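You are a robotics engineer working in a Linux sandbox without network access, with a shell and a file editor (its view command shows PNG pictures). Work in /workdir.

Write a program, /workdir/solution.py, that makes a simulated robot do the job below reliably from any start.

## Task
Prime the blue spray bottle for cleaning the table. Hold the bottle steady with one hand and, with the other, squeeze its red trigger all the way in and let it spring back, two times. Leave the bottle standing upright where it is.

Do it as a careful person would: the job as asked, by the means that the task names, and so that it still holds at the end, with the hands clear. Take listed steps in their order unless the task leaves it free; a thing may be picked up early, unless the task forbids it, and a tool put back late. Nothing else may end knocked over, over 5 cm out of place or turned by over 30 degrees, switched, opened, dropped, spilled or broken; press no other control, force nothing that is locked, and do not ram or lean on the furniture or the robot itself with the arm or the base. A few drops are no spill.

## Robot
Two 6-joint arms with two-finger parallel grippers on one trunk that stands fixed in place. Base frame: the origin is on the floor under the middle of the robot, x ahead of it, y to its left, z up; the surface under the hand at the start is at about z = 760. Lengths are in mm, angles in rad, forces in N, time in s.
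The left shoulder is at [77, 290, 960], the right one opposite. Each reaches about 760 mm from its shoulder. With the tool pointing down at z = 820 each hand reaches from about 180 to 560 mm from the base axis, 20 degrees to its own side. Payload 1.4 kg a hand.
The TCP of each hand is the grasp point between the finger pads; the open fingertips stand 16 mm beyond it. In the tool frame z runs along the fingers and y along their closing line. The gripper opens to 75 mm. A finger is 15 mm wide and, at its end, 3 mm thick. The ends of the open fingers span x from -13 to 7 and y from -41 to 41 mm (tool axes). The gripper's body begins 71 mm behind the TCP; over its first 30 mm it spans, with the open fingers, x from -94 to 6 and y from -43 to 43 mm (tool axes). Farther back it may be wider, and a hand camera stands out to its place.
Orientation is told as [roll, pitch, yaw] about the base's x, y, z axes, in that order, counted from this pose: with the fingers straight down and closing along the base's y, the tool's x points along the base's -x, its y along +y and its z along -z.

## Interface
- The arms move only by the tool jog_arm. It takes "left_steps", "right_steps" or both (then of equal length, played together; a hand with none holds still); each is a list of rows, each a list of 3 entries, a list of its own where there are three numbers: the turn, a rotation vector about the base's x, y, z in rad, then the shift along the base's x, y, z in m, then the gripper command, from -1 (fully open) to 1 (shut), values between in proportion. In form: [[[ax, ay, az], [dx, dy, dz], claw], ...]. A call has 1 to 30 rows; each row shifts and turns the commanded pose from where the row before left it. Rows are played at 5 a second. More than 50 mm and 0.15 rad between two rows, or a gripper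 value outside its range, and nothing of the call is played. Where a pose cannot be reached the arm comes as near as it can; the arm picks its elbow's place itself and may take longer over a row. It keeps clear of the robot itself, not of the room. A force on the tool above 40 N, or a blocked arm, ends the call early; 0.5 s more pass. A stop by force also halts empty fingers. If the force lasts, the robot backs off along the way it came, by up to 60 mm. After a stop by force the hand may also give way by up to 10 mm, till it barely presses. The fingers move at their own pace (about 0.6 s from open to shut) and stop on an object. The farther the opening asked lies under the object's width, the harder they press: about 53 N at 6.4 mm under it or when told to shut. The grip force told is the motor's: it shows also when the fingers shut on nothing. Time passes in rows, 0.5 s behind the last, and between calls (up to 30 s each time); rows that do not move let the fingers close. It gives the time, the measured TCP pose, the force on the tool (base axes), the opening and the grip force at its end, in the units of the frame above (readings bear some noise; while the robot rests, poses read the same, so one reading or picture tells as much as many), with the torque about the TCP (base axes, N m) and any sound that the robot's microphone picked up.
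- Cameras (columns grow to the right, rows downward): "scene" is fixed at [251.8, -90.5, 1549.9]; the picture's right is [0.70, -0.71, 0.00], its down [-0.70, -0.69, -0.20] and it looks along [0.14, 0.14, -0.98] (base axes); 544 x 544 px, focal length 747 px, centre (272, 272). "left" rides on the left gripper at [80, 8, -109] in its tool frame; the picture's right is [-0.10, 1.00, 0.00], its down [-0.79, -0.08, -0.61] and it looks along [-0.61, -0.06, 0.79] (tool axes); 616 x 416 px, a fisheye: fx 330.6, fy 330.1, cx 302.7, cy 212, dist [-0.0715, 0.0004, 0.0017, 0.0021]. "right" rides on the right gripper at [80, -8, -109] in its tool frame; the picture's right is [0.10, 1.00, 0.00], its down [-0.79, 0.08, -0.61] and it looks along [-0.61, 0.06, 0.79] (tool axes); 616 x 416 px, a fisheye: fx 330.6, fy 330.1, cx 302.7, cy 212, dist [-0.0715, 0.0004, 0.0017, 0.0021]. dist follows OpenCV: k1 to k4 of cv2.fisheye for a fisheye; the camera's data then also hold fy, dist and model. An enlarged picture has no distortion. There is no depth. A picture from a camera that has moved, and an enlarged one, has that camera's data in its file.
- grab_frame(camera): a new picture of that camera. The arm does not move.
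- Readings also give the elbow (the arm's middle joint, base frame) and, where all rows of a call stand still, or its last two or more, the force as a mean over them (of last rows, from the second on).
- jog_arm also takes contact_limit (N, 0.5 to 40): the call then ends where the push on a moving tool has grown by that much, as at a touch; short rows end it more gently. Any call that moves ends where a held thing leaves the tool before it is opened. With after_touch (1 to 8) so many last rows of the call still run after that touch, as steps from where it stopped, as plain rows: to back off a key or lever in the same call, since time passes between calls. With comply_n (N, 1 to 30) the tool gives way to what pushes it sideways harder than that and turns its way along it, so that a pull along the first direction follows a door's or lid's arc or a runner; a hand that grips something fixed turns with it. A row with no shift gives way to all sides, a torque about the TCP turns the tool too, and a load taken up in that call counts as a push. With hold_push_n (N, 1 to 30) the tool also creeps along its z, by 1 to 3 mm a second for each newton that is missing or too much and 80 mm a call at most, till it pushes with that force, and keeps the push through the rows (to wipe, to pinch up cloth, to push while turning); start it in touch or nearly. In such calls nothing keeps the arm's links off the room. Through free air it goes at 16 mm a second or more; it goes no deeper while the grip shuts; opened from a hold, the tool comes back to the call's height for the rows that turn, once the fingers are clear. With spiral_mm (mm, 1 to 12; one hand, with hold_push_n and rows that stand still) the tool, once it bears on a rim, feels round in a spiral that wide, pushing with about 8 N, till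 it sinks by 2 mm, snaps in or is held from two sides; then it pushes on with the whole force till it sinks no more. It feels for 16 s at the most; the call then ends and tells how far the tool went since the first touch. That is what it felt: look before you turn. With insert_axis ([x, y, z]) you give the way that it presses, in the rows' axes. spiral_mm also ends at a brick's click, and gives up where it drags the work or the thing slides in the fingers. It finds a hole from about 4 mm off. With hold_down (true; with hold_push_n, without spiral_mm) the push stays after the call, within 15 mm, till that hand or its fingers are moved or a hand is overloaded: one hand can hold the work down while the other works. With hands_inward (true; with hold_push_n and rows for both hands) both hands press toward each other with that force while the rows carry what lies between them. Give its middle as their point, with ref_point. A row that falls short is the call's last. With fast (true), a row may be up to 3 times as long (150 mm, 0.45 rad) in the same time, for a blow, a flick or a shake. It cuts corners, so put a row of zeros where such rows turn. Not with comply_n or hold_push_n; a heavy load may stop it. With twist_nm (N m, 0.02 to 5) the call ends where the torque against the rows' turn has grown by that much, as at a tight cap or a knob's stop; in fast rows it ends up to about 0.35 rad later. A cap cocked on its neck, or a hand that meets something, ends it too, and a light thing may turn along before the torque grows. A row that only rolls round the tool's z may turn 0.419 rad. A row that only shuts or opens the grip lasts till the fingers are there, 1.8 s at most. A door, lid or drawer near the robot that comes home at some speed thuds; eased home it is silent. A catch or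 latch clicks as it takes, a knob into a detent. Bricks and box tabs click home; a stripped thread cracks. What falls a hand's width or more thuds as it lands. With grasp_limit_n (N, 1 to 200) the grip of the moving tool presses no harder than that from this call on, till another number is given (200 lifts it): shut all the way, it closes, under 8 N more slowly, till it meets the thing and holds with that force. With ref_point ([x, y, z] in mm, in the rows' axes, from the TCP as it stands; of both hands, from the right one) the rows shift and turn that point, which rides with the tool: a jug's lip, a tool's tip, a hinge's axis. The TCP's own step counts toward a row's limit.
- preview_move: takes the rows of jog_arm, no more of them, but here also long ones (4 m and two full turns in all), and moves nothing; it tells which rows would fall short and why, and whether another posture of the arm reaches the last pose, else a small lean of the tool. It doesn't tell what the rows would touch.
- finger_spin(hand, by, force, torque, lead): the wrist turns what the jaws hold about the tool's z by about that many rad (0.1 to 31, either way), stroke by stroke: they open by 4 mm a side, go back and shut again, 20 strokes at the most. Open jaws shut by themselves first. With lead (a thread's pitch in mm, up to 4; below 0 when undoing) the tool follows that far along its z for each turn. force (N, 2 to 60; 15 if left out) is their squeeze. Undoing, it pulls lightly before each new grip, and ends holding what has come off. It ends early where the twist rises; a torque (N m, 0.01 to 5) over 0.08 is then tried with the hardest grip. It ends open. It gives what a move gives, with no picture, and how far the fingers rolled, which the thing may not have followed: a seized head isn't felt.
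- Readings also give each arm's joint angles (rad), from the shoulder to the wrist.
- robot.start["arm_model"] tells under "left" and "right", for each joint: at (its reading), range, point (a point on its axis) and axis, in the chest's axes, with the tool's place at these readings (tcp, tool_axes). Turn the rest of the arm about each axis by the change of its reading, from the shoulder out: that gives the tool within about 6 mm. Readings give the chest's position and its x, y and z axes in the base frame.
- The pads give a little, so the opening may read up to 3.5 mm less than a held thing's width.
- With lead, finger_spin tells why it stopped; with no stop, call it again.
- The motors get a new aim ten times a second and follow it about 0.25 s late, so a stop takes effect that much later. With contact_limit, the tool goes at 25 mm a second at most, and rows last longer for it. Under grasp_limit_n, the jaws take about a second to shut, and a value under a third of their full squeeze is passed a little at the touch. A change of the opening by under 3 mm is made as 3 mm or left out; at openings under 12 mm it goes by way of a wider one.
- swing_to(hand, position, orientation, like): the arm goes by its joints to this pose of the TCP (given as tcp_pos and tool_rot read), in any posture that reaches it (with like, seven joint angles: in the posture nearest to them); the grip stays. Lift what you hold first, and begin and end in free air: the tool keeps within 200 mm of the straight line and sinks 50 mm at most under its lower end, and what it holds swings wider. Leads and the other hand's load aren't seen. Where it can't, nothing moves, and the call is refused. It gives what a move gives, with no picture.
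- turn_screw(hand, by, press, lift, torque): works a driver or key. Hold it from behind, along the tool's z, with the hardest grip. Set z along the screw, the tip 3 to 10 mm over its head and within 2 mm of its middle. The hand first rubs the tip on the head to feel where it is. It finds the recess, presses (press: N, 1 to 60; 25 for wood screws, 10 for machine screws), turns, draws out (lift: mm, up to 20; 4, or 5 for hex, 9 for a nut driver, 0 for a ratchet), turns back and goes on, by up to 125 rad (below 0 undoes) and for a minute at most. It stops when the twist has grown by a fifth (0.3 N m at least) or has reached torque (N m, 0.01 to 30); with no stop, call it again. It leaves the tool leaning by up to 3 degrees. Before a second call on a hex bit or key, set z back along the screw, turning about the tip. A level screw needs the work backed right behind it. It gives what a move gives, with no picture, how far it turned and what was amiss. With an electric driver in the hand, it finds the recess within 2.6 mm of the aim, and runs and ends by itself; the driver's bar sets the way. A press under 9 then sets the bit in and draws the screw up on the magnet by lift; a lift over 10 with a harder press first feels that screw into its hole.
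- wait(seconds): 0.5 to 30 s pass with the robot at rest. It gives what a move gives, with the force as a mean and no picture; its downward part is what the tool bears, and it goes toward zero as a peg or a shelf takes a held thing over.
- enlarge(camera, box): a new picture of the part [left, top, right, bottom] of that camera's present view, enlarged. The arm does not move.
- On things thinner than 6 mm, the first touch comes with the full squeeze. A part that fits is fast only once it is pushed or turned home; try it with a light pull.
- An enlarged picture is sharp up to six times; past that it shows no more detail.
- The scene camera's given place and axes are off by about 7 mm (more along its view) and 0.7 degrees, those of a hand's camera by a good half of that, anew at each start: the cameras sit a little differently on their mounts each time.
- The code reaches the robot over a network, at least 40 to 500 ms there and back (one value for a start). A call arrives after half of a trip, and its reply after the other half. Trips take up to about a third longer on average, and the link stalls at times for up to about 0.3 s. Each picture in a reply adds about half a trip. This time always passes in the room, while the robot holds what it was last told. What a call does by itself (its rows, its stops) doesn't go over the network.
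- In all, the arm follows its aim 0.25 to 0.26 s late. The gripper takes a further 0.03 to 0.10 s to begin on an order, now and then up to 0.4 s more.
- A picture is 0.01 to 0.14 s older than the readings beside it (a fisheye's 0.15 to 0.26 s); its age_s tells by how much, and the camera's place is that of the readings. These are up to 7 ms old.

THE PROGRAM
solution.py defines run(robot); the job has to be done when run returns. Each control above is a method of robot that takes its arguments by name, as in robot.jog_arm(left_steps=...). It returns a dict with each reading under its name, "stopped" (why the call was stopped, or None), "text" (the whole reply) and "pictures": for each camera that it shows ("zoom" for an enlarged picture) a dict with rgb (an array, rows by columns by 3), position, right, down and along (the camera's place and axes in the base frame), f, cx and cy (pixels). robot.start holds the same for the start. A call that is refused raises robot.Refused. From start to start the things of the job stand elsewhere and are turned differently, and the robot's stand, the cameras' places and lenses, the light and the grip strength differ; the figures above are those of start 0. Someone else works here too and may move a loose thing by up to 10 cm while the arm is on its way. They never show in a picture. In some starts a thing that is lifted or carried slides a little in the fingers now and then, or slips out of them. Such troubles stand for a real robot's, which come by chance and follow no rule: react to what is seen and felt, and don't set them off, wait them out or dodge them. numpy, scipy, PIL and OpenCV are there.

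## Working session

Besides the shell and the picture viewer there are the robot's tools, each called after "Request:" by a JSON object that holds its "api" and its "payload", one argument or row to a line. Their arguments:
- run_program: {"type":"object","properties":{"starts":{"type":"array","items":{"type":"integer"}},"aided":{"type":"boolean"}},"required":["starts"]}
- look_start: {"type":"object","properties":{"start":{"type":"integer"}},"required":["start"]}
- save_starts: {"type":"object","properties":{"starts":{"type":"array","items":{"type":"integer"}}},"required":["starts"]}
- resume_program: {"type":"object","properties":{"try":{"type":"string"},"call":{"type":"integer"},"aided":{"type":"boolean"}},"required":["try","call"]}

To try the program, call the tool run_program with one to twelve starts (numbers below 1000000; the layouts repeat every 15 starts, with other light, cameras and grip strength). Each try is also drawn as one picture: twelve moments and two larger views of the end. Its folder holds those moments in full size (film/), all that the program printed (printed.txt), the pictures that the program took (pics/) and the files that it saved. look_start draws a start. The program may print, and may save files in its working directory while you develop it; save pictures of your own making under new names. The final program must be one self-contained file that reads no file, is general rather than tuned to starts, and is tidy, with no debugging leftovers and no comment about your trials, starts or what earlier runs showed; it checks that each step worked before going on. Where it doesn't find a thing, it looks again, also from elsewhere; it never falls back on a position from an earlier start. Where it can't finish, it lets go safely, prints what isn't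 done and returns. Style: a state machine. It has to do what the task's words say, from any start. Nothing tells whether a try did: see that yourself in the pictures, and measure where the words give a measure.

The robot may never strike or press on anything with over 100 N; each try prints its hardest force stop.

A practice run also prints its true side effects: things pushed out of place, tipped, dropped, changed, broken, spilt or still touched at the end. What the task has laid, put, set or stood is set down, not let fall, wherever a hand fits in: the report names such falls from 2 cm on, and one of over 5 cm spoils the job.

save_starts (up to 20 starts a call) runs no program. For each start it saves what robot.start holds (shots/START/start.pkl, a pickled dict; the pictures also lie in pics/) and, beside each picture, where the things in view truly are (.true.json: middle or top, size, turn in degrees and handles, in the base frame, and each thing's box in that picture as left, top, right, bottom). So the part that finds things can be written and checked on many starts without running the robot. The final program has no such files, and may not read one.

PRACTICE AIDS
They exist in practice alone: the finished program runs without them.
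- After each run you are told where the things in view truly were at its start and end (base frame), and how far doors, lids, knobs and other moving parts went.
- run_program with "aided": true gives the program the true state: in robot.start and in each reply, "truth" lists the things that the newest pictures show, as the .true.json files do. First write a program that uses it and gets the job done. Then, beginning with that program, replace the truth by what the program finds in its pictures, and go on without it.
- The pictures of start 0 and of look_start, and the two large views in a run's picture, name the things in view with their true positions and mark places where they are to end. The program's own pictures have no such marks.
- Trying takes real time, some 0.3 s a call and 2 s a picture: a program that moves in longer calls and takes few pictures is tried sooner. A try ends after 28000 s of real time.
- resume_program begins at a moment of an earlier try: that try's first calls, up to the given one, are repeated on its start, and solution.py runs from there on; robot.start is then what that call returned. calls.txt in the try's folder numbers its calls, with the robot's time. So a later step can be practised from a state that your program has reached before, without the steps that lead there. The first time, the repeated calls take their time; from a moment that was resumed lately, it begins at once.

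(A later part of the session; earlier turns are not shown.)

```bash
cd /workdir; cat dev/p2.py dev/p3.py
```

```text
# ---------------------------------------------------------------- the arms

JOINT_SLACK = 0.003                                         # how far friction holds a joint back
JOINT_STIFFNESS = np.array([80, 80, 80, 10, 10, 10]) * 1e3  # N mm a rad


class Trouble(Exception):
    """A step did not work."""


def difference(start, end):
    """The shift and the turn from one pose to another."""
    return np.r_[end.place - start.place, rotvec_of(end.axes @ start.axes.T)]


def joint_change(jacobian, motion):
    weights = np.array([1, 1, 1, 200, 200, 200])
    weighted = weights[:, None] * jacobian
    return np.linalg.solve(weighted.T @ weighted + 25 * np.eye(6), weighted.T @ (weights * motion))


class Arm:
    """One arm: its joints, its camera and its latest readings."""

    def __init__(self, name, start):
        self.name, self.side, self.grip = name, 1 if name == "left" else -1, OPEN
        model = start["arm_model"][name]
        chest = Pose(start["chest position"], np.transpose(start["chest axes"]))
        self.moving = np.ptp(model["range"], axis=1) > 0
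        self.limits = np.array(model["range"])[self.moving].T
        self.model_angles = np.array(model["at"])[self.moving]
        self.model_tool = chest @ Pose(model["tcp"], np.transpose(model["tool_axes"]))
        self.pivots = chest.outward(model["point"])[self.moving]
        self.hinges = np.array(model["axis"])[self.moving] @ chest.axes.T
        self.trend = np.zeros(6)    # the way each joint last turned
        self.skew = np.eye(3)       # the turn from the tool's axes as read to its true ones
        self.bottle = None          # where the bottle is by this arm's camera and readings
        self.trail = []             # the poses read on the way in to the bottle
        self.read(start)
        self.lens = Picture(start["pictures"][name])
        self.stated_mount = self.mount = self.tool.inverse() @ self.lens.camera

    def read(self, reply):
        axes = Rotation.from_euler("xyz", reply[f"{self.name}_tool_rot"]).as_matrix() @ FINGERS_DOWN
        self.reading = Pose(reply[f"{self.name}_tcp_pos"], axes)
        self.angles = np.array(reply[f"{self.name}_joint angles"])[self.moving]
        self.gap = reply[f"{self.name}_finger_gap"]
        self.force = np.array(reply.get(f"{self.name}_mean force", reply[f"{self.name}_wrist_force"]))

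    def as_true(self, pose):
        return Pose(pose.place, self.skew @ pose.axes)

    def as_read(self, pose):
        return Pose(pose.place, self.skew.T @ pose.axes)

    @property
    def tool(self):
        return self.as_true(self.reading)

    def motions(self, route):
        """The shift and turn to command for each leg of a route."""
        poses = [self.as_read(pose) for pose in route]
        return [difference(a, b) for a, b in zip(poses, poses[1:])]

    def adopt(self, seen, axes):
        """Takes over the bottle's pose as seen; any turn from its known axes is the tool's skew."""
        correction, tcp = axes @ seen.axes.T, self.reading.place
        self.skew = correction @ self.skew
        self.bottle = Pose(tcp + correction @ (seen.place - tcp), axes)

    def forward(self, angles):
        """The tool's pose at these joint angles, and its Jacobian."""
        frame, pivots, hinges = Pose(np.zeros(3), np.eye(3)), [], []
        turns = turn(self.hinges * (angles - self.model_angles)[:, None])
        for pivot, hinge, axes in zip(self.pivots, self.hinges, turns):
            pivots.append(frame.outward(pivot))
            hinges.append(frame.axes @ hinge)
            frame = frame @ Pose(pivot - axes @ pivot, axes)
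        tool = frame @ self.model_tool
        return tool, np.vstack([np.cross(hinges, tool.place - pivots).T, np.transpose(hinges)])

    def leeway(self, pose):
        """The least angle between a joint and its end at this pose; negative if out of reach."""
        angles, goal = self.angles, self.as_read(pose)
        for _ in range(20):
            tool, jacobian = self.forward(angles)
            error = difference(tool, goal)
            if np.linalg.norm(error[:3]) < 0.5 and np.linalg.norm(error[3:]) < 0.005:
                return np.abs(angles - self.limits).min()
            change = joint_change(jacobian, error)
            angles = np.clip(angles + change / max(1.0, 2 * np.abs(change).max()), *self.limits)
        return -1.0

    def take_up_slack(self, motion):
        """What to add to a motion's command for the joints that it makes turn back."""
        jacobian = self.forward(self.angles)[1]
        change = joint_change(jacobian, motion)
        trend = np.where(np.abs(change) > 0.002, np.sign(change), self.trend)
        extra, self.trend = jacobian @ (JOINT_SLACK * (trend - self.trend)), trend
        return extra

    def braced(self, pose, force, point):
        """What to command for the soft arm to stay at a pose while it exerts a force at a point."""
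        tool, jacobian = self.forward(self.angles)
        wrench = np.r_[force, np.cross(point - pose.place, force)]
        bent = self.forward(self.angles + jacobian.T @ wrench / JOINT_STIFFNESS)[0]
        return Pose(pose.place + bent.place - tool.place, bent.axes @ tool.axes.T @ pose.axes)


class Rig:
    """The robot's two arms and three cameras."""

    def __init__(self, robot):
        self.robot = robot
        self.arms = [Arm(name, robot.start) for name in HANDS]
        self.scene_lens = Picture(robot.start["pictures"]["scene"])

    @staticmethod
    def rows(arm, motions):
        return [[motion[3:].tolist(), (motion[:3] / 1000).tolist(), arm.grip] for motion in motions]

    def play(self, motions, **options):
        """Plays each arm's rows of shift and turn, then lets the arms come to rest."""
        rows = {f"{arm.name}_steps": self.rows(arm, [*steps, np.zeros(6), np.zeros(6)])
                for arm, steps in motions.items()}
        for first in range(0, max(map(len, rows.values())), 30):
            batch = {key: value[first:first + 30] for key, value in rows.items()}
            reply = self.robot.jog_arm(**batch, **options)
            for arm in self.arms:
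                arm.read(reply)
            if reply["stopped"]:
                raise Trouble(f"a move was stopped ({reply['stopped']})")
            if any("out of reach" in key for key in reply):
                raise Trouble("a pose was out of reach")

    def steer(self, routes, pace, take_up_slack=False):
        """Shifts the arms' commands together along their routes, by `pace` mm a row at most."""
        motions = {arm: [] for arm in routes}
        for leg in zip(*(arm.motions(route) for arm, route in routes.items())):
            count = 1 + int(max(max(np.linalg.norm(part[:3]) / pace, np.linalg.norm(part[3:]) / 0.1)
                                for part in leg))
            for arm, part in zip(routes, leg):
                motions[arm] += [part / count] * count
        if take_up_slack:
            for arm, steps in motions.items():
                steps[-1] = steps[-1] + arm.take_up_slack(count * steps[-1])
        self.play(motions)

    def follow(self, routes, pace):
        """Moves the free arms together from where they are through their lists of poses."""
        self.steer({arm: [arm.tool, *route] for arm, route in routes.items()}, pace, take_up_slack=True)

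    def settle(self, arm, pose, tolerance, pace=10.0):
        """Brings the tool to a pose, correcting what the soft joints leave."""
        for _ in range(6):
            if np.linalg.norm(arm.tool.place - pose.place) < tolerance:
                return
            self.follow({arm: [pose]}, pace)
        if np.linalg.norm(arm.tool.place - pose.place) > tolerance + 4:
            raise Trouble(f"the {arm.name} hand does not get to its place")

    def relax(self):
        """Takes back the force that the arms are read to exert."""
        loaded = [arm for arm in self.arms if np.linalg.norm(arm.force) > 6]
        if loaded:
            self.steer({arm: [arm.braced(arm.tool, -arm.force, arm.tool.place), arm.tool]
                        for arm in loaded}, 8.0)

    def set_grip(self, arm, grip, **options):
        arm.grip = grip
        self.play({arm: [np.zeros(6)] * 4}, **options)

    def allows(self, arm, route):
        """Whether the robot says that it can follow this route."""
        rows = self.rows(arm, arm.motions([arm.tool, *route]))
        return not any("fall short" in key for key in self.robot.preview_move(**{f"{arm.name}_steps": rows}))

    def whole_view(self, name):
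        return Picture(self.robot.grab_frame(camera=name)["pictures"][name])

    def close_up(self, name, lens, bottle, search):
        """An enlarged picture of the bottle's head and what lies within `search` of it."""
        ways = np.vstack([lens.camera.axes.T[:2], -lens.camera.axes.T[:2]])
        pixels = lens.project(bottle.outward(HEAD_MIDDLE) + (55 + search) * ways).clip(0, lens.size)
        low, high = pixels.min(axis=0), pixels.max(axis=0)
        side = int(np.clip((high - low).max(), 60, lens.size.min()))
        corner = np.clip((low + high - side) / 2, 0, lens.size - side).astype(int)
        reply = self.robot.enlarge(camera=name, box=[*corner.tolist(), *(corner + side).tolist()])
        return Picture(reply["pictures"]["zoom"])

    def sight_from_above(self, guess, search, lean_doubt=0.005, pressed=False):
        """The bottle as the scene camera sees it near a guess, or None."""
        picture = self.close_up("scene", self.scene_lens, guess, search)
        sighting = Sighting(picture, guess, search, np.array([lean_doubt, lean_doubt, 0.2]), pressed)
        return sighting if sighting.sound else None

    def sight_from_hand(self, arm, search, lean_doubt=0.06, pressed=False):
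        """The bottle as a hand's camera sees it near where that arm knows it, or None."""
        arm.lens.camera = arm.tool @ arm.mount
        picture = self.close_up(arm.name, arm.lens, arm.bottle, search)
        arm.reading = picture.camera @ arm.stated_mount.inverse()
        picture.camera = arm.tool @ arm.mount
        picture.hide([arm.tool.outward(piece) for piece in finger_pieces(arm.gap)], 1.5)
        sighting = Sighting(picture, arm.bottle, search, np.full(3, lean_doubt), pressed)
        return sighting if sighting.sound else None


# ---------------------------------------------------------------- where the hands go
# Headings are in degrees in the bottle frame: at 0 a tool points the way the nozzle does.

HOLD_HEIGHT = 120.0                             # under the shoulder, on which fingers ride up
HOLD_SHORT = 6.0                                # keeps the fingers' roots off the head
HOLD_APPROACH = ((100, 35), (55, 12), (30, 3))  # distance short of the hold, and height over it
PUSH_APPROACH = (75, 40, 15, 5)                 # distance of the fingertips from the trigger
TRIGGER_SPOT = np.array([54.5, 0.0, 173.0])     # the fingertips' middle as they touch the trigger
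DIPS = (4, 6, 8, 10, 12, 15, 18, 22, 26, 32)    # degrees


def hold_pose(heading, dip, short=0.0, lift=0.0):
    place = (HOLD_HEIGHT + lift) * UP - (HOLD_SHORT + short) * level_direction(heading)
    return Pose(place, tool_axes(heading, dip))


def push_pose(heading, dip, short=0.0, angle=0.0):
    """The pose with the fingertips this far short of the trigger, which is pressed by this angle."""
    axes = tool_axes(heading, dip)
    tip = trigger_swing(angle).outward(TRIGGER_SPOT) + [short, 0.0, 0.0]
    return Pose(tip - axes @ FINGERTIP, axes)


def lookout_pose(arm):
    """Above the bottle's height and out of the scene camera's way, looking over the table."""
    return Pose([290.0, 210.0 * arm.side, TABLE_Z + BOTTLE_HEIGHT + 70], tool_axes(-25 * arm.side, 55))


def least_dip(arm, pose_of, heading, offsets, leeway):
    """The flattest dip at which the arm reaches pose_of(heading, dip, *offset) for all offsets."""
    for dip in DIPS:
        if all(arm.leeway(arm.bottle @ pose_of(heading, dip, *offset)) > leeway for offset in offsets):
            return dip
    return None


def hold_options(arm):
    """Cost, heading and first pose of each way in which this arm can take hold of the bottle."""
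    outreach = (arm.bottle.place - arm.pivots[0]) @ arm.bottle.axes
    straight = np.degrees(np.arctan2(outreach[1], outreach[0]))
    for heading in arm.side * np.arange(30, 96, 5):
        last, first = (least_dip(arm, hold_pose, heading, [offset], 0.1)
                       for offset in ((0, 0), HOLD_APPROACH[0]))
        if last and first and last <= 12:
            swing_out = max(0.0, arm.side * (straight - heading))   # toward what stands beside the robot
            cost = 3 * swing_out + 0.5 * abs(abs(heading) - 60) + 3 * last + first
            yield cost, heading, hold_pose(heading, first, *HOLD_APPROACH[0])


def push_options(arm):
    """Cost, heading and first pose of each way in which this arm can push the trigger."""
    for heading in -arm.side * np.array([145, 150, 155, 160, 165, 195, 205]):
        last, first = (least_dip(arm, push_pose, heading, [offset], 0.15)
                       for offset in ((-10, TRIGGER_TRAVEL), PUSH_APPROACH[:1]))
        if last and first and last <= 18:
            cost = 2 * abs(abs(heading) - 160) + 3 * last + first
            yield cost, heading, push_pose(heading, first, PUSH_APPROACH[0])


def crowding(poses, bottle):
    """How far a hand at these poses comes into the room wanted round the bottle and over the table."""
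    balls = bottle.inward(np.array([pose.outward(HAND_BALLS[:, :3]) for pose in poses]))
    aside = np.linalg.norm(balls[..., :2], axis=-1) - BOTTLE_RADIUS
    above = balls[..., 2] - BOTTLE_HEIGHT
    apart = np.where((aside > 0) & (above > 0), np.hypot(aside, above), np.maximum(aside, above))
    room = np.minimum(apart, balls[..., 2]) - HAND_BALLS[:, 3]
    return np.maximum(35 - room.min(axis=1), 0)


def routes_to(arm, goal, bottle):
    """The routes that the arm reaches to a goal; those that keep best clear of the bottle first."""
    def away(pose, by, lift):
        outward = (pose.place - bottle.place) * [1, 1, 0]
        return pose.shifted(by * outward / np.linalg.norm(outward) + lift * UP)

    candidates = []
    for first, second, lift in product((0, 40), (0, 35, 70), (0, 50, 100)):
        route = [away(arm.tool, first, lift / 2), away(arm.tool.toward(goal, 0.55), second, lift), goal]
        poses = [a.toward(b, share) for a, b in zip([arm.tool, *route], route)
                 for share in (0.25, 0.5, 0.75, 1.0)]
        candidates.append(((crowding(poses, bottle) ** 2).sum() + first + second + lift, route, poses))
    for _, route, poses in sorted(candidates, key=lambda candidate: candidate[0]):
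        if all(arm.leeway(pose) > 0.02 for pose in poses[1::2]):
            yield route
```

```bash
cd /workdir; cat dev/p4.py dev/dbg.py dev/plan.py
```

```text
# ---------------------------------------------------------------- the job

SQUEEZES = 2
MOST_TROUBLES = 6
GRIP_FORCE = 25.0                   # N
SEATING_FORCE = 2.0                 # N, keeps the bottle's foot flat on the table
HELD_GAPS = (48.0, 70.0)            # the openings at which the fingers are on the body
FULLY_IN = TRIGGER_TRAVEL - np.radians(2)
FULLY_OUT = np.radians(3.5)
STROKE = ([(share * TRIGGER_TRAVEL, push) for share, push in ((0, 1), (0.25, 3.5), (0.5, 5), (0.75, 7))]
          + [(TRIGGER_TRAVEL, push) for push in range(10, 23, 2)])      # trigger angle, then N


class State(Enum):
    CALIBRATE = "calibrate"
    LOCATE = "locate"
    RISE = "rise"
    STAGE = "stage"
    APPROACH = "approach"
    GRIP = "grip"
    AIM = "aim"
    PRESS = "press"
    RELEASE = "release"
    WITHDRAW = "withdraw"
    VERIFY = "verify"
    DONE = "done"


class Job:
    """One method for each state; each gives the next state or raises Trouble."""

    def __init__(self, robot):
        self.robot, self.rig = robot, Rig(robot)
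        self.bottle = None              # its pose in the room
        self.holder = self.pusher = None
        self.headings = {}              # of each arm, in the bottle frame
        self.failed_headings = []
        self.push_dip = None
        self.held = None                # the holder's pose with the bottle at rest in it
        self.stroke = []                # the two hands' commands so far in this squeeze
        self.squeezes = self.troubles = 0
        self.risen = False

    @property
    def ending(self):
        return self.squeezes == SQUEEZES or self.troubles >= MOST_TROUBLES

    def after_trouble(self, state, trouble):
        print(f"{state.value}: {trouble}")
        self.troubles += 1
        if state in (State.APPROACH, State.GRIP):
            self.failed_headings.append(self.headings[self.holder])
        if state in (State.AIM, State.PRESS):
            self.failed_headings.append(self.headings[self.pusher])
        if state is State.VERIFY:
            return State.DONE
        if self.troubles > MOST_TROUBLES + 2 or (self.ending and state is State.RISE):
            return State.VERIFY
        return State.WITHDRAW

    # ------------------------------------------------------------ seeing

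    def find_from_above(self):
        """The bottle's pose by the scene camera, sought first where it was; None if not seen."""
        sighting = self.bottle and self.rig.sight_from_above(self.bottle, 15)
        if not sighting:
            rough = search_table(self.rig.whole_view("scene"))
            sighting = rough and self.rig.sight_from_above(rough, 25)
        return sighting and sighting.bottle

    def find_from_hands(self):
        """The bottle's pose by a hand's camera, sought all over the table; None if not seen."""
        for arm in self.rig.arms:
            arm.skew = np.eye(3)
            arm.bottle = search_table(self.rig.whole_view(arm.name))
            sighting = arm.bottle and self.rig.sight_from_hand(arm, 40, lean_doubt=0.15)
            if sighting:
                nozzle = sighting.bottle.axes[:, 0]
                return Pose([*sighting.bottle.outward(COLLAR)[:2], TABLE_Z],
                            turn(np.arctan2(nozzle[1], nozzle[0]) * UP))
        return None

    def was_moved(self):
        seen = self.find_from_above()
        if not seen:
            return False
        change = difference(self.bottle, seen)
        return np.linalg.norm(change[:2]) > 15 or abs(change[5]) > 0.15

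    def look(self, arm, search):
        """Corrects what an arm knows of the bottle's place and of its own skew."""
        sighting = self.rig.sight_from_hand(arm, search) or self.rig.sight_from_hand(arm, search + 15, 0.12)
        if not sighting:
            raise Trouble(f"the {arm.name} hand's camera does not see the bottle")
        shift = sighting.bottle.outward(COLLAR) - arm.bottle.outward(COLLAR)
        arm.adopt(sighting.bottle, self.bottle.axes)
        if np.linalg.norm(shift) > search + 15 or np.linalg.norm(rotvec_of(arm.skew)) > 0.25:
            raise Trouble("the bottle is not where it was")

    def trigger_angle(self):
        """How far the trigger is pressed, by the camera that sees it best; None if none does."""
        sightings = [self.rig.sight_from_above(self.bottle, 15, 0.02, pressed=True)]
        if not sightings[0] or sightings[0].trigger_length < 18:
            sightings += [self.rig.sight_from_hand(arm, 12, 0.03, pressed=True) for arm in self.rig.arms]
        best = max(filter(None, sightings), key=lambda sighting: sighting.trigger_length, default=None)
        return best.angle if best and best.trigger_length >= 10 else None

    # ------------------------------------------------------------ moving

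    def way_in(self, arm, options):
        """The heading and route of the best option that the robot can follow."""
        def cost(option):
            return option[0] + 30 * sum(abs(option[1] - failed) < 8 for failed in self.failed_headings)

        for _, heading, pose in sorted(options, key=cost):
            for route in islice(routes_to(arm, self.bottle @ pose, self.bottle), 2):
                if self.rig.allows(arm, route):
                    return heading, route
        raise Trouble(f"the {arm.name} hand has no way to the bottle")

    def dip_for(self, arm, pose_of, offsets):
        dip = least_dip(arm, pose_of, self.headings[arm], offsets, 0.06)
        if dip is None:
            raise Trouble(f"the {arm.name} hand does not reach the bottle")
        return dip

    def line_up(self, arm, pose):
        """Brings a hand to a pose in the bottle frame, till its camera says that it is there."""
        for _ in range(3):
            self.rig.settle(arm, arm.bottle @ pose, 2.5)
            self.look(arm, 15)
            if np.linalg.norm(arm.bottle.inward(arm.tool.place) - pose.place) < 5:
                arm.trail.append(arm.reading)
                return
        raise Trouble(f"the {arm.name} hand does not line up with the bottle")

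    def stroke_commands(self, angle, push, trim):
        """The holder's and the pusher's commands for this push at this angle of the trigger."""
        holder, pusher = self.holder, self.pusher
        spot = trigger_swing(angle).outward(TRIGGER_SPOT)
        way = np.cross([0.0, 1.0, 0.0], spot - TRIGGER_PIVOT)
        force = pusher.bottle.axes @ (push * way / np.linalg.norm(way))
        resistance = trim - force * [1, 1, 0] - SEATING_FORCE * UP
        pose = pusher.bottle @ push_pose(self.headings[pusher], self.push_dip, angle=angle)
        return (holder.braced(self.held, resistance, holder.bottle.outward(spot)),
                pusher.braced(pose, force, pusher.bottle.outward(spot)))

    def command_stroke(self, commands, pace):
        self.rig.steer(dict(zip((self.holder, self.pusher), zip(*commands))), pace)

    # ------------------------------------------------------------ the states

    def calibrate(self):
        for arm in self.rig.arms:
            shift, contrast = find_mount_shift(arm.lens, arm.tool, arm.gap)
            if contrast > 0.4:
                arm.mount = arm.stated_mount.shifted(shift)
        return State.LOCATE

    def locate(self):
        self.bottle = self.find_from_above() or (self.find_from_hands() if self.risen else None)
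        if self.bottle:
            return State.STAGE
        if self.risen:
            raise Trouble("no camera sees the bottle")
        return State.RISE

    def rise(self):
        """Lifts both hands straight up, then takes them aside."""
        routes = {}
        for arm in self.rig.arms:
            arm.skew, goal = np.eye(3), lookout_pose(arm)
            via = Pose([*arm.tool.place[:2], goal.place[2]], arm.tool.toward(goal, 0.4).axes)
            if arm.leeway(via) < 0.02:
                via = Pose(via.place, goal.axes)
            routes[arm] = [via, goal]
        self.rig.follow(routes, 25.0)
        self.risen = True
        return State.VERIFY if self.ending else State.LOCATE

    def stage(self):
        """Shares out the roles and brings both hands before the bottle."""
        for arm in self.rig.arms:
            arm.bottle, arm.skew = self.bottle, np.eye(3)
        for holder, pusher in permutations(self.rig.arms):
            pushes = list(push_options(pusher))
            holds = pushes and list(hold_options(holder))
            if holds:
                break
        else:
            raise Trouble("the hands do not reach the bottle and its trigger")
        self.holder, self.pusher, self.risen = holder, pusher, False
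        self.headings[holder], hold_route = self.way_in(holder, holds)
        self.headings[pusher], push_route = self.way_in(pusher, pushes)
        for legs in (slice(0, 2), slice(2, 3)):
            self.rig.follow({holder: hold_route[legs], pusher: push_route[legs]}, 25.0)
            if self.was_moved():
                return State.LOCATE
        return State.APPROACH

    def approach(self):
        """Puts the holder's open fingers round the bottle's body."""
        arm, heading = self.holder, self.headings[self.holder]
        arm.trail = [arm.reading]
        self.look(arm, 50)
        for offset in HOLD_APPROACH[1:]:
            self.line_up(arm, hold_pose(heading, self.dip_for(arm, hold_pose, [offset]), *offset))
        self.rig.settle(arm, arm.bottle @ hold_pose(heading, self.dip_for(arm, hold_pose, [(0, 0)])), 2.5)
        return State.GRIP

    def grip(self):
        arm, before = self.holder, self.holder.tool
        self.rig.set_grip(arm, SHUT, grasp_limit_n=GRIP_FORCE)
        self.check_hold(before)
        self.held = arm.tool
        seen = self.rig.sight_from_above(self.bottle, 15)
        self.bottle = seen.bottle if seen else self.bottle
        return State.AIM

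    def check_hold(self, pose):
        if not HELD_GAPS[0] < self.holder.gap < HELD_GAPS[1]:
            raise Trouble("the fingers are not on the bottle's body")
        if np.linalg.norm(self.holder.tool.place - pose.place) > 12:
            raise Trouble("the bottle is not held steady")

    def aim(self):
        """Brings the pusher's shut fingertips just before the trigger."""
        arm, heading = self.pusher, self.headings[self.pusher]
        _, far, near, last = PUSH_APPROACH
        if not arm.trail:
            arm.trail = [arm.reading]
            self.look(arm, 50)
            self.line_up(arm, push_pose(heading, self.dip_for(arm, push_pose, [(far, 0)]), far))
            self.rig.set_grip(arm, SHUT)
            self.push_dip = self.dip_for(arm, push_pose, [(near, 0), (-10, TRIGGER_TRAVEL)])
        self.line_up(arm, push_pose(heading, self.push_dip, near))
        self.rig.settle(arm, arm.bottle @ push_pose(heading, self.push_dip, last), 2.0, pace=4.0)
        return State.PRESS

    def press(self):
        """Pushes harder step by step, the holder bracing alike, till the trigger is at its stop."""
        holder, pusher = self.holder, self.pusher
        self.stroke, trim, before = [(holder.tool, pusher.tool)], np.zeros(3), None
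        for angle, push in STROKE:
            trim = trim + 0.3 * (self.held.place - holder.tool.place) * [1, 1, 0]
            self.stroke.append(self.stroke_commands(angle, push, trim))
            self.command_stroke(self.stroke[-2:], 6.0)
            self.check_hold(self.held)
            tip = pusher.bottle.inward(pusher.tool.outward(FINGERTIP) - holder.tool.place + self.held.place)
            if abs(tip[1]) > 9 or tip[0] < 18:
                raise Trouble("the fingertips are off the trigger")
            if angle == TRIGGER_TRAVEL:
                seen = self.trigger_angle()
                if seen is None:
                    at_stop = push >= 18 and tip[0] < trigger_swing(angle).outward(TRIGGER_SPOT)[0]
                else:
                    at_stop = seen > FULLY_IN and before is not None and seen - before < np.radians(0.7)
                if at_stop or (push == STROKE[-1][1] and (seen or 0) > FULLY_IN):
                    self.squeezes += 1
                    return State.RELEASE
                before = seen
        raise Trouble("the trigger does not go all the way in")

    def release(self):
        """Takes the push back the way it was built up, and sees the trigger spring out."""
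        self.command_stroke(self.stroke[::-1], 15.0)
        clear = push_pose(self.headings[self.pusher], self.push_dip, PUSH_APPROACH[2])
        self.rig.follow({self.holder: [self.held], self.pusher: [self.pusher.bottle @ clear]}, 10.0)
        if (self.trigger_angle() or 0.0) > FULLY_OUT:
            raise Trouble("the trigger has not sprung back")
        return State.WITHDRAW if self.ending else State.AIM

    def withdraw(self):
        """Takes the pusher away, then opens the holder and takes it away, each the way it came."""
        self.rig.relax()
        for arm in filter(None, (self.pusher, self.holder)):
            if arm is self.holder and arm.grip == SHUT:
                arm.trail.append(arm.reading)
                self.rig.set_grip(arm, OPEN)
            route, arm.trail = [arm.as_true(pose) for pose in reversed(arm.trail)], []
            if route:
                self.rig.follow({arm: route}, 10.0)
            if arm.grip == SHUT:
                self.rig.set_grip(arm, OPEN)
        return State.RISE if self.ending or not self.bottle else State.LOCATE

    def verify(self):
        if self.squeezes < SQUEEZES:
            print(f"Not done: the trigger was squeezed {self.squeezes} of {SQUEEZES} times.")
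        elif self.rig.sight_from_above(self.bottle, 20) or self.find_from_hands():
            print(f"Done: the trigger was squeezed {SQUEEZES} times and the bottle stands upright.")
        else:
            print("Not done: the trigger was squeezed, but the bottle is not seen upright in its place.")
        return State.DONE


def run(robot):
    job, state = Job(robot), State.CALIBRATE
    while state is not State.DONE:
        try:
            state = getattr(job, state.value)()
        except (Trouble, robot.Refused) as trouble:
            state = job.after_trouble(state, trouble)


# ---- development only
import pickle
np.set_printoptions(precision=1, suppress=True, linewidth=220)
LOG=[]; OUT=[]
def say(*a): OUT.append(' '.join(map(str,a)))
class Spy:
    def __init__(s,r): s.r=r; s.start=r.start; s.Refused=r.Refused; s.truth=r.start.get('truth'); s.n=0; s.t=0
    def __getattr__(s,k):
        f=getattr(s.r,k)
        def g(**a):
            r=f(**a); s.n+=1; s.t=r.get('time',s.t)
            if r.get('truth'): s.truth=r['truth']
            if k=='preview_move' or r.get('stopped') or any('reach' in x for x in r): say('   ',k,r['text'][-300:] if k=='preview_move' else [(x,r[x]) for x in r if 'reach' in x or x=='stopped'])
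            LOG.append((k,a,r)); return r
        return g
def TR(spy):
    if not spy.truth: return ''
    T={t['name']:t for t in spy.truth}
    return ' '.join(f"{k[-6:]}={T[k].get('centre')}{'/%s'%T[k]['now'] if 'now' in T[k] else '/%s/%s'%(T[k].get('yaw'),T[k].get('tilt'))}" for k in('spray bottle','trigger') if k in T)
_S=Sighting.__init__
def S2(s,picture,guess,*a):
    _S(s,picture,guess,*a); LOG.append(('sight',(picture.camera.place,picture.camera.axes,guess.place,guess.axes,a,np.packbits(picture.hidden)),{}))
    say(f'   #{SPY.n} see {LOG[-2][1].get("camera")} d={s.bottle.outward(COLLAR)-guess.outward(COLLAR)} rot={np.degrees(rotvec_of(s.bottle.axes@guess.axes.T))} ang={np.degrees(s.angle):.1f} m={s.match:.2f} n={s.length}/{s.trigger_length}',TR(SPY) if LOG[-2][1].get("camera")=='scene' else '')
Sighting.__init__=S2
_F=Rig.follow
def F2(s,routes,pace):
    try: _F(s,routes,pace)
    finally:
        for arm,r in routes.items():
            e=difference(r[-1],arm.tool);say(f'   #{SPY.n} t={SPY.t} {arm.name} at {arm.tool.place} err {e[:3]} {np.degrees(e[3:])} F {arm.force} gap {arm.gap}')
Rig.follow=F2
_C=Job.command_stroke
def C2(j,c,p):
    try: _C(j,c,p)
    finally:
        H,P=j.holder,j.pusher
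        say(f'   #{SPY.n} TIP',P.bottle.inward(P.tool.outward(FINGERTIP)),'HOLD',np.r_[1,1,1,57,57,57]*difference(j.held,H.tool),'F',P.force,H.force,H.gap)
Job.command_stroke=C2
def wrap(name):
    f=getattr(Job,name)
    def g(j):
        say(name.upper(),f't={SPY.t}',list(j.headings.values()),j.push_dip,[np.degrees(rotvec_of(a.skew)) for a in j.rig.arms]); return f(j)
    setattr(Job,name,g)
for st in State:
    if st is not State.DONE: wrap(st.value)
_A=Job.after_trouble
def A2(j,s,t): say('TROUBLE',s,t); return _A(j,s,t)
Job.after_trouble=A2
_run=run
def run(robot):
    global SPY
    SPY=Spy(robot)
    try: _run(SPY)
    finally:
        open('trace.txt','w').write('\n'.join(OUT)+'\n'); pickle.dump((SPY.start,LOG),open('log.pkl','wb'))
exec(''.join(open(f'p{i}.py').read() for i in (1,2,3,4)))
import pickle,json,time
np.set_printoptions(precision=0,suppress=True,linewidth=200)
for i in range(30):
    s=pickle.load(open(f'../shots/{i}/start.pkl','rb'));T=json.load(open(f'../shots/{i}/pics/000_scene.true.json'))['things'];b=Pose([*T[0]['centre'][:2],760],turn([0,0,-np.pi/2]))
    o=[];t0=time.time()
    for n,f in(('left',hold_options),('right',push_options)):
        a=Arm(n,s);a.bottle=b;O=sorted(f(a),key=lambda x:x[0]);g=b@O[0][2];r=next(routes_to(a,g,b),None)
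        poses=[x.toward(y,t) for x,y in zip([a.tool,*r],r) for t in np.linspace(0,1,9)]
        lk=lookout_pose(a);via=Pose([*a.tool.place[:2],lk.place[2]],a.tool.toward(lk,.4).axes);via2=Pose([*g.place[:2],lk.place[2]],g.toward(lk,.4).axes)
        o+=[[int(x[1]) for x in O[:3]],'dip %.0f'%np.degrees(np.arcsin(-g.axes[2,2])),r[0].place-a.tool.place,r[1].place-a.tool.toward(g,.55).place,'crowd %.0f'%crowding(poses,b).max(),'lk %.2f %.2f %.2f %.2f|'%(a.leeway(lk),a.leeway(via),a.leeway(Pose(via.place,lk.axes)),a.leeway(via2))]
    print(i,b.place[:2],*o,'%.1f'%(time.time()-t0))
```

```bash
cd /workdir/dev; time python3 plan.py; ls ../runs; cat clr.py
```

```text
0 [450.   5.] [60, 65, 55] dip 6 [0. 0. 0.] [0. 0. 0.] crowd 0 lk 0.44 0.06 0.50 0.95| [160, 155, 165] dip 4 [0. 0. 0.] [0. 0. 0.] crowd 0 lk 0.44 0.08 0.48 0.83| 0.4
1 [500. 198.] [90, 95, 85] dip 6 [0. 0. 0.] [0. 0. 0.] crowd 0 lk 0.44 0.06 0.36 0.86| [160, 155, 165] dip 4 [0. 0. 0.] [0. 0. 0.] crowd 0 lk 0.44 -1.00 0.41 1.21| 0.4
2 [538.   0.] [60, 65, 70] dip 4 [0. 0. 0.] [0. 0. 0.] crowd 0 lk 0.44 0.06 0.51 1.14| [160, 155, 165] dip 4 [0. 0. 0.] [0. 0. 0.] crowd 0 lk 0.44 0.07 0.48 0.79| 0.5
3 [431.   0.] [65, 70, 75] dip 4 [-30.  27.  50.] [  0.   0. 100.] crowd 47 lk 0.44 0.05 0.51 0.92| [160, 155, 165] dip 4 [0. 0. 0.] [0. 0. 0.] crowd 2 lk 0.44 0.05 0.53 0.83| 0.4
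4 [500. 178.] [75, 80, 85] dip 12 [0. 0. 0.] [0. 0. 0.] crowd 0 lk 0.44 0.05 0.33 0.92| [160, 155, 165] dip 4 [0. 0. 0.] [0. 0. 0.] crowd 0 lk 0.44 0.01 0.46 1.18| 0.4
5 [404. -50.] [60, 55, 65] dip 4 [0. 0. 0.] [0. 0. 0.] crowd 0 lk 0.44 0.05 0.45 0.98| [160, 155, 165] dip 4 [0. 0. 0.] [0. 0. 0.] crowd 0 lk 0.44 0.08 0.49 0.69| 0.5
6 [500.  58.] [65, 70, 60] dip 4 [-32.  24.  50.] [  0.   0. 100.] crowd 28 lk 0.44 0.06 0.53 0.94| [160, 155, 165] dip 4 [0. 0. 0.] [0. 0. 0.] crowd 0 lk 0.44 0.05 0.51 0.93| 0.4
7 [426.  50.] [85, 75, 70] dip 4 [0. 0. 0.] [-27.  22.   0.] crowd 0 lk 0.44 0.09 0.48 0.81| [160, 155, 165] dip 4 [-24. -32.   0.] [0. 0. 0.] crowd 17 lk 0.44 0.03 0.51 0.97| 0.5
8 [500.  90.] [65, 70, 75] dip 6 [0. 0. 0.] [0. 0. 0.] crowd 0 lk 0.44 0.09 0.48 0.93| [160, 155, 165] dip 4 [0. 0. 0.] [0. 0. 0.] crowd 0 lk 0.44 0.03 0.45 1.00| 0.5
9 [610.   0.] [65, 60, 70] dip 4 [0. 0. 0.] [0. 0. 0.] crowd 0 lk 0.44 0.05 0.44 1.39| [160, 155, 165] dip 4 [0. 0. 0.] [0. 0. 0.] crowd 0 lk 0.44 0.06 0.51 0.78| 0.7
10 [347. -50.] [65, 70, 60] dip 4 [-23.  33.   0.] [0. 0. 0.] crowd 9 lk 0.44 0.05 0.45 0.77| [160, 155, 165] dip 6 [-18. -36.  25.] [ 0.  0. 50.] crowd 24 lk 0.44 0.07 0.46 0.70| 0.7
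11 [413.   0.] [70, 75, 60] dip 4 [-13.  38.   0.] [-23.  26.   0.] crowd 8 lk 0.44 0.05 0.53 0.94| [160, 155, 165] dip 4 [-28. -29.  50.] [  0.   0. 100.] crowd 35 lk 0.44 0.05 0.51 0.84| 0.4
12 [366.   0.] [80, 70, 85] dip 4 [0. 0. 0.] [-40.  57.   0.] crowd 2 lk 0.44 0.06 0.53 0.65| [160, 155, 165] dip 4 [-16. -36.   0.] [0. 0. 0.] crowd 12 lk 0.44 0.08 0.49 0.86| 0.6
13 [500.  57.] [65, 60, 70] dip 4 [0. 0. 0.] [0. 0. 0.] crowd 0 lk 0.44 0.09 0.50 0.95| [160, 155, 165] dip 4 [0. 0. 0.] [0. 0. 0.] crowd 0 lk 0.44 0.03 0.51 0.93| 0.4
14 [363.  50.] [90, 85, 95] dip 4 [-22.  34.  25.] [-31.  17.  50.] crowd 32 lk 0.44 0.08 0.48 0.56| [160, 155, 165] dip 4 [-27. -30.  50.] [  0.   0. 100.] crowd 32 lk 0.44 0.03 0.46 0.90| 1.2
15 [450.   5.] [60, 65, 55] dip 6 [-20.  34.   0.] [0. 0. 0.] crowd 12 lk 0.44 0.04 0.53 0.94| [160, 155, 165] dip 4 [-31. -25.  25.] [ 0.  0. 50.] crowd 16 lk 0.44 0.05 0.51 0.83| 0.5
16 [500. 198.] [90, 95, 85] dip 6 [0. 0. 0.] [0. 0. 0.] crowd 0 lk 0.44 0.08 0.42 0.86| [160, 155, 165] dip 4 [0. 0. 0.] [0. 0. 0.] crowd 0 lk 0.44 -1.00 0.45 1.21| 0.5
17 [538.   0.] [60, 65, 70] dip 4 [0. 0. 0.] [0. 0. 0.] crowd 0 lk 0.44 0.07 0.52 1.14| [160, 155, 165] dip 4 [0. 0. 0.] [0. 0. 0.] crowd 0 lk 0.44 0.05 0.45 0.79| 0.6
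18 [431.   0.] [65, 70, 75] dip 4 [0. 0. 0.] [0. 0. 0.] crowd 0 lk 0.44 0.05 0.44 0.92| [160, 155, 165] dip 4 [0. 0. 0.] [0. 0. 0.] crowd 0 lk 0.44 0.08 0.49 0.83| 0.5
19 [500. 178.] [75, 80, 85] dip 12 [0. 0. 0.] [0. 0. 0.] crowd 0 lk 0.44 0.03 0.29 0.92| [160, 155, 165] dip 4 [0. 0. 0.] [0. 0. 0.] crowd 0 lk 0.44 -1.00 0.44 1.18| 0.4
20 [404. -50.] [60, 55, 65] dip 4 [-22.  33.  50.] [  0.   0. 100.] crowd 43 lk 0.44 0.01 0.51 0.98| [160, 155, 165] dip 4 [0. 0. 0.] [0. 0. 0.] crowd 0 lk 0.44 0.08 0.44 0.69| 0.6
21 [500.  58.] [65, 60, 70] dip 4 [0. 0. 0.] [0. 0. 0.] crowd 0 lk 0.44 0.09 0.48 0.94| [160, 155, 165] dip 4 [0. 0. 0.] [0. 0. 0.] crowd 0 lk 0.44 0.01 0.51 0.93| 0.5
22 [426.  50.] [85, 75, 70] dip 4 [0. 0. 0.] [-27.  22.   0.] crowd 3 lk 0.44 0.08 0.48 0.81| [160, 155, 165] dip 4 [-25. -31.  50.] [  0.   0. 100.] crowd 34 lk 0.44 0.01 0.51 0.97| 0.8
23 [500.  90.] [65, 70, 75] dip 6 [0. 0. 0.] [0. 0. 0.] crowd 0 lk 0.44 0.08 0.47 0.92| [160, 155, 165] dip 4 [0. 0. 0.] [0. 0. 0.] crowd 0 lk 0.44 0.04 0.45 1.00| 0.7
24 [610.   0.] [65, 60, 70] dip 4 [0. 0. 0.] [0. 0. 0.] crowd 0 lk 0.44 0.07 0.49 1.38| [160, 155, 165] dip 4 [0. 0. 0.] [0. 0. 0.] crowd 0 lk 0.44 0.05 0.51 0.78| 0.8
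25 [347. -50.] [65, 70, 60] dip 4 [-7. 39.  0.] [-21.  28.   0.] crowd 16 lk 0.44 0.04 0.51 0.77| [160, 155, 165] dip 6 [0. 0. 0.] [0. 0. 0.] crowd 0 lk 0.44 0.08 0.46 0.70| 0.6
26 [413.   0.] [70, 75, 60] dip 4 [0. 0. 0.] [0. 0. 0.] crowd 0 lk 0.44 0.07 0.50 0.94| [160, 155, 165] dip 4 [0. 0. 0.] [0. 0. 0.] crowd 0 lk 0.44 0.06 0.45 0.84| 0.5
27 [366.   0.] [80, 70, 85] dip 4 [-17.  36.  50.] [-28.  21. 100.] crowd 46 lk 0.44 0.06 0.51 0.65| [160, 155, 165] dip 4 [0. 0. 0.] [0. 0. 0.] crowd 0 lk 0.44 0.08 0.51 0.86| 0.6
28 [500.  57.] [65, 60, 70] dip 4 [-32.  24.  50.] [  0.   0. 100.] crowd 30 lk 0.44 0.06 0.53 0.94| [160, 155, 165] dip 4 [0. 0. 0.] [0. 0. 0.] crowd 0 lk 0.44 0.03 0.46 0.93| 0.4
29 [363.  50.] [90, 80, 85] dip 4 [0. 0. 0.] [-30.  19.   0.] crowd 0 lk 0.44 0.08 0.44 0.56| [160, 155, 165] dip 4 [-27. -30.  50.] [  0.   0. 100.] crowd 31 lk 0.44 0.03 0.45 0.90| 0.9
002_start9
003_start9
004_start9
006_start10
006_start2
006_start4
007_start0
008_start0
009_start0
010_start0
011_start30
011_start31
011_start40
011_start44
from geom import *
B=cKDTree(np.vstack([HEAD,NECK,TRIG]))
for g in (75,57):
  for h in (-50,-40,-30,-20,-10,0):
    o=[]
    for d in (4,8,12,16,20):
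        R=toolR(h,d);p=np.array([0,0,880.])-6*np.array([np.cos(np.radians(h)),np.sin(np.radians(h)),0])
        o.append(B.query(hand(g)@R.T+p)[0].min())
    print(g,h,np.round(o))
P=hand(0,-1)
for hp in (60,70,75):
  o=[]
  for h in (-40,-30,-20,-10,0):
    R=toolR(h,8);p=np.array([0,0,880.])-6*np.array([np.cos(np.radians(h)),np.sin(np.radians(h)),0]);H=cKDTree(hand(57)@R.T+p)
    R2=toolR(hp,6);o.append(H.query(P@R2.T+np.array([0,-34,929])-R2@[1,0,15])[0].min())
  print(hp,np.round(o))
real	0m17.917s
user	0m17.830s
sys	0m0.192s
```

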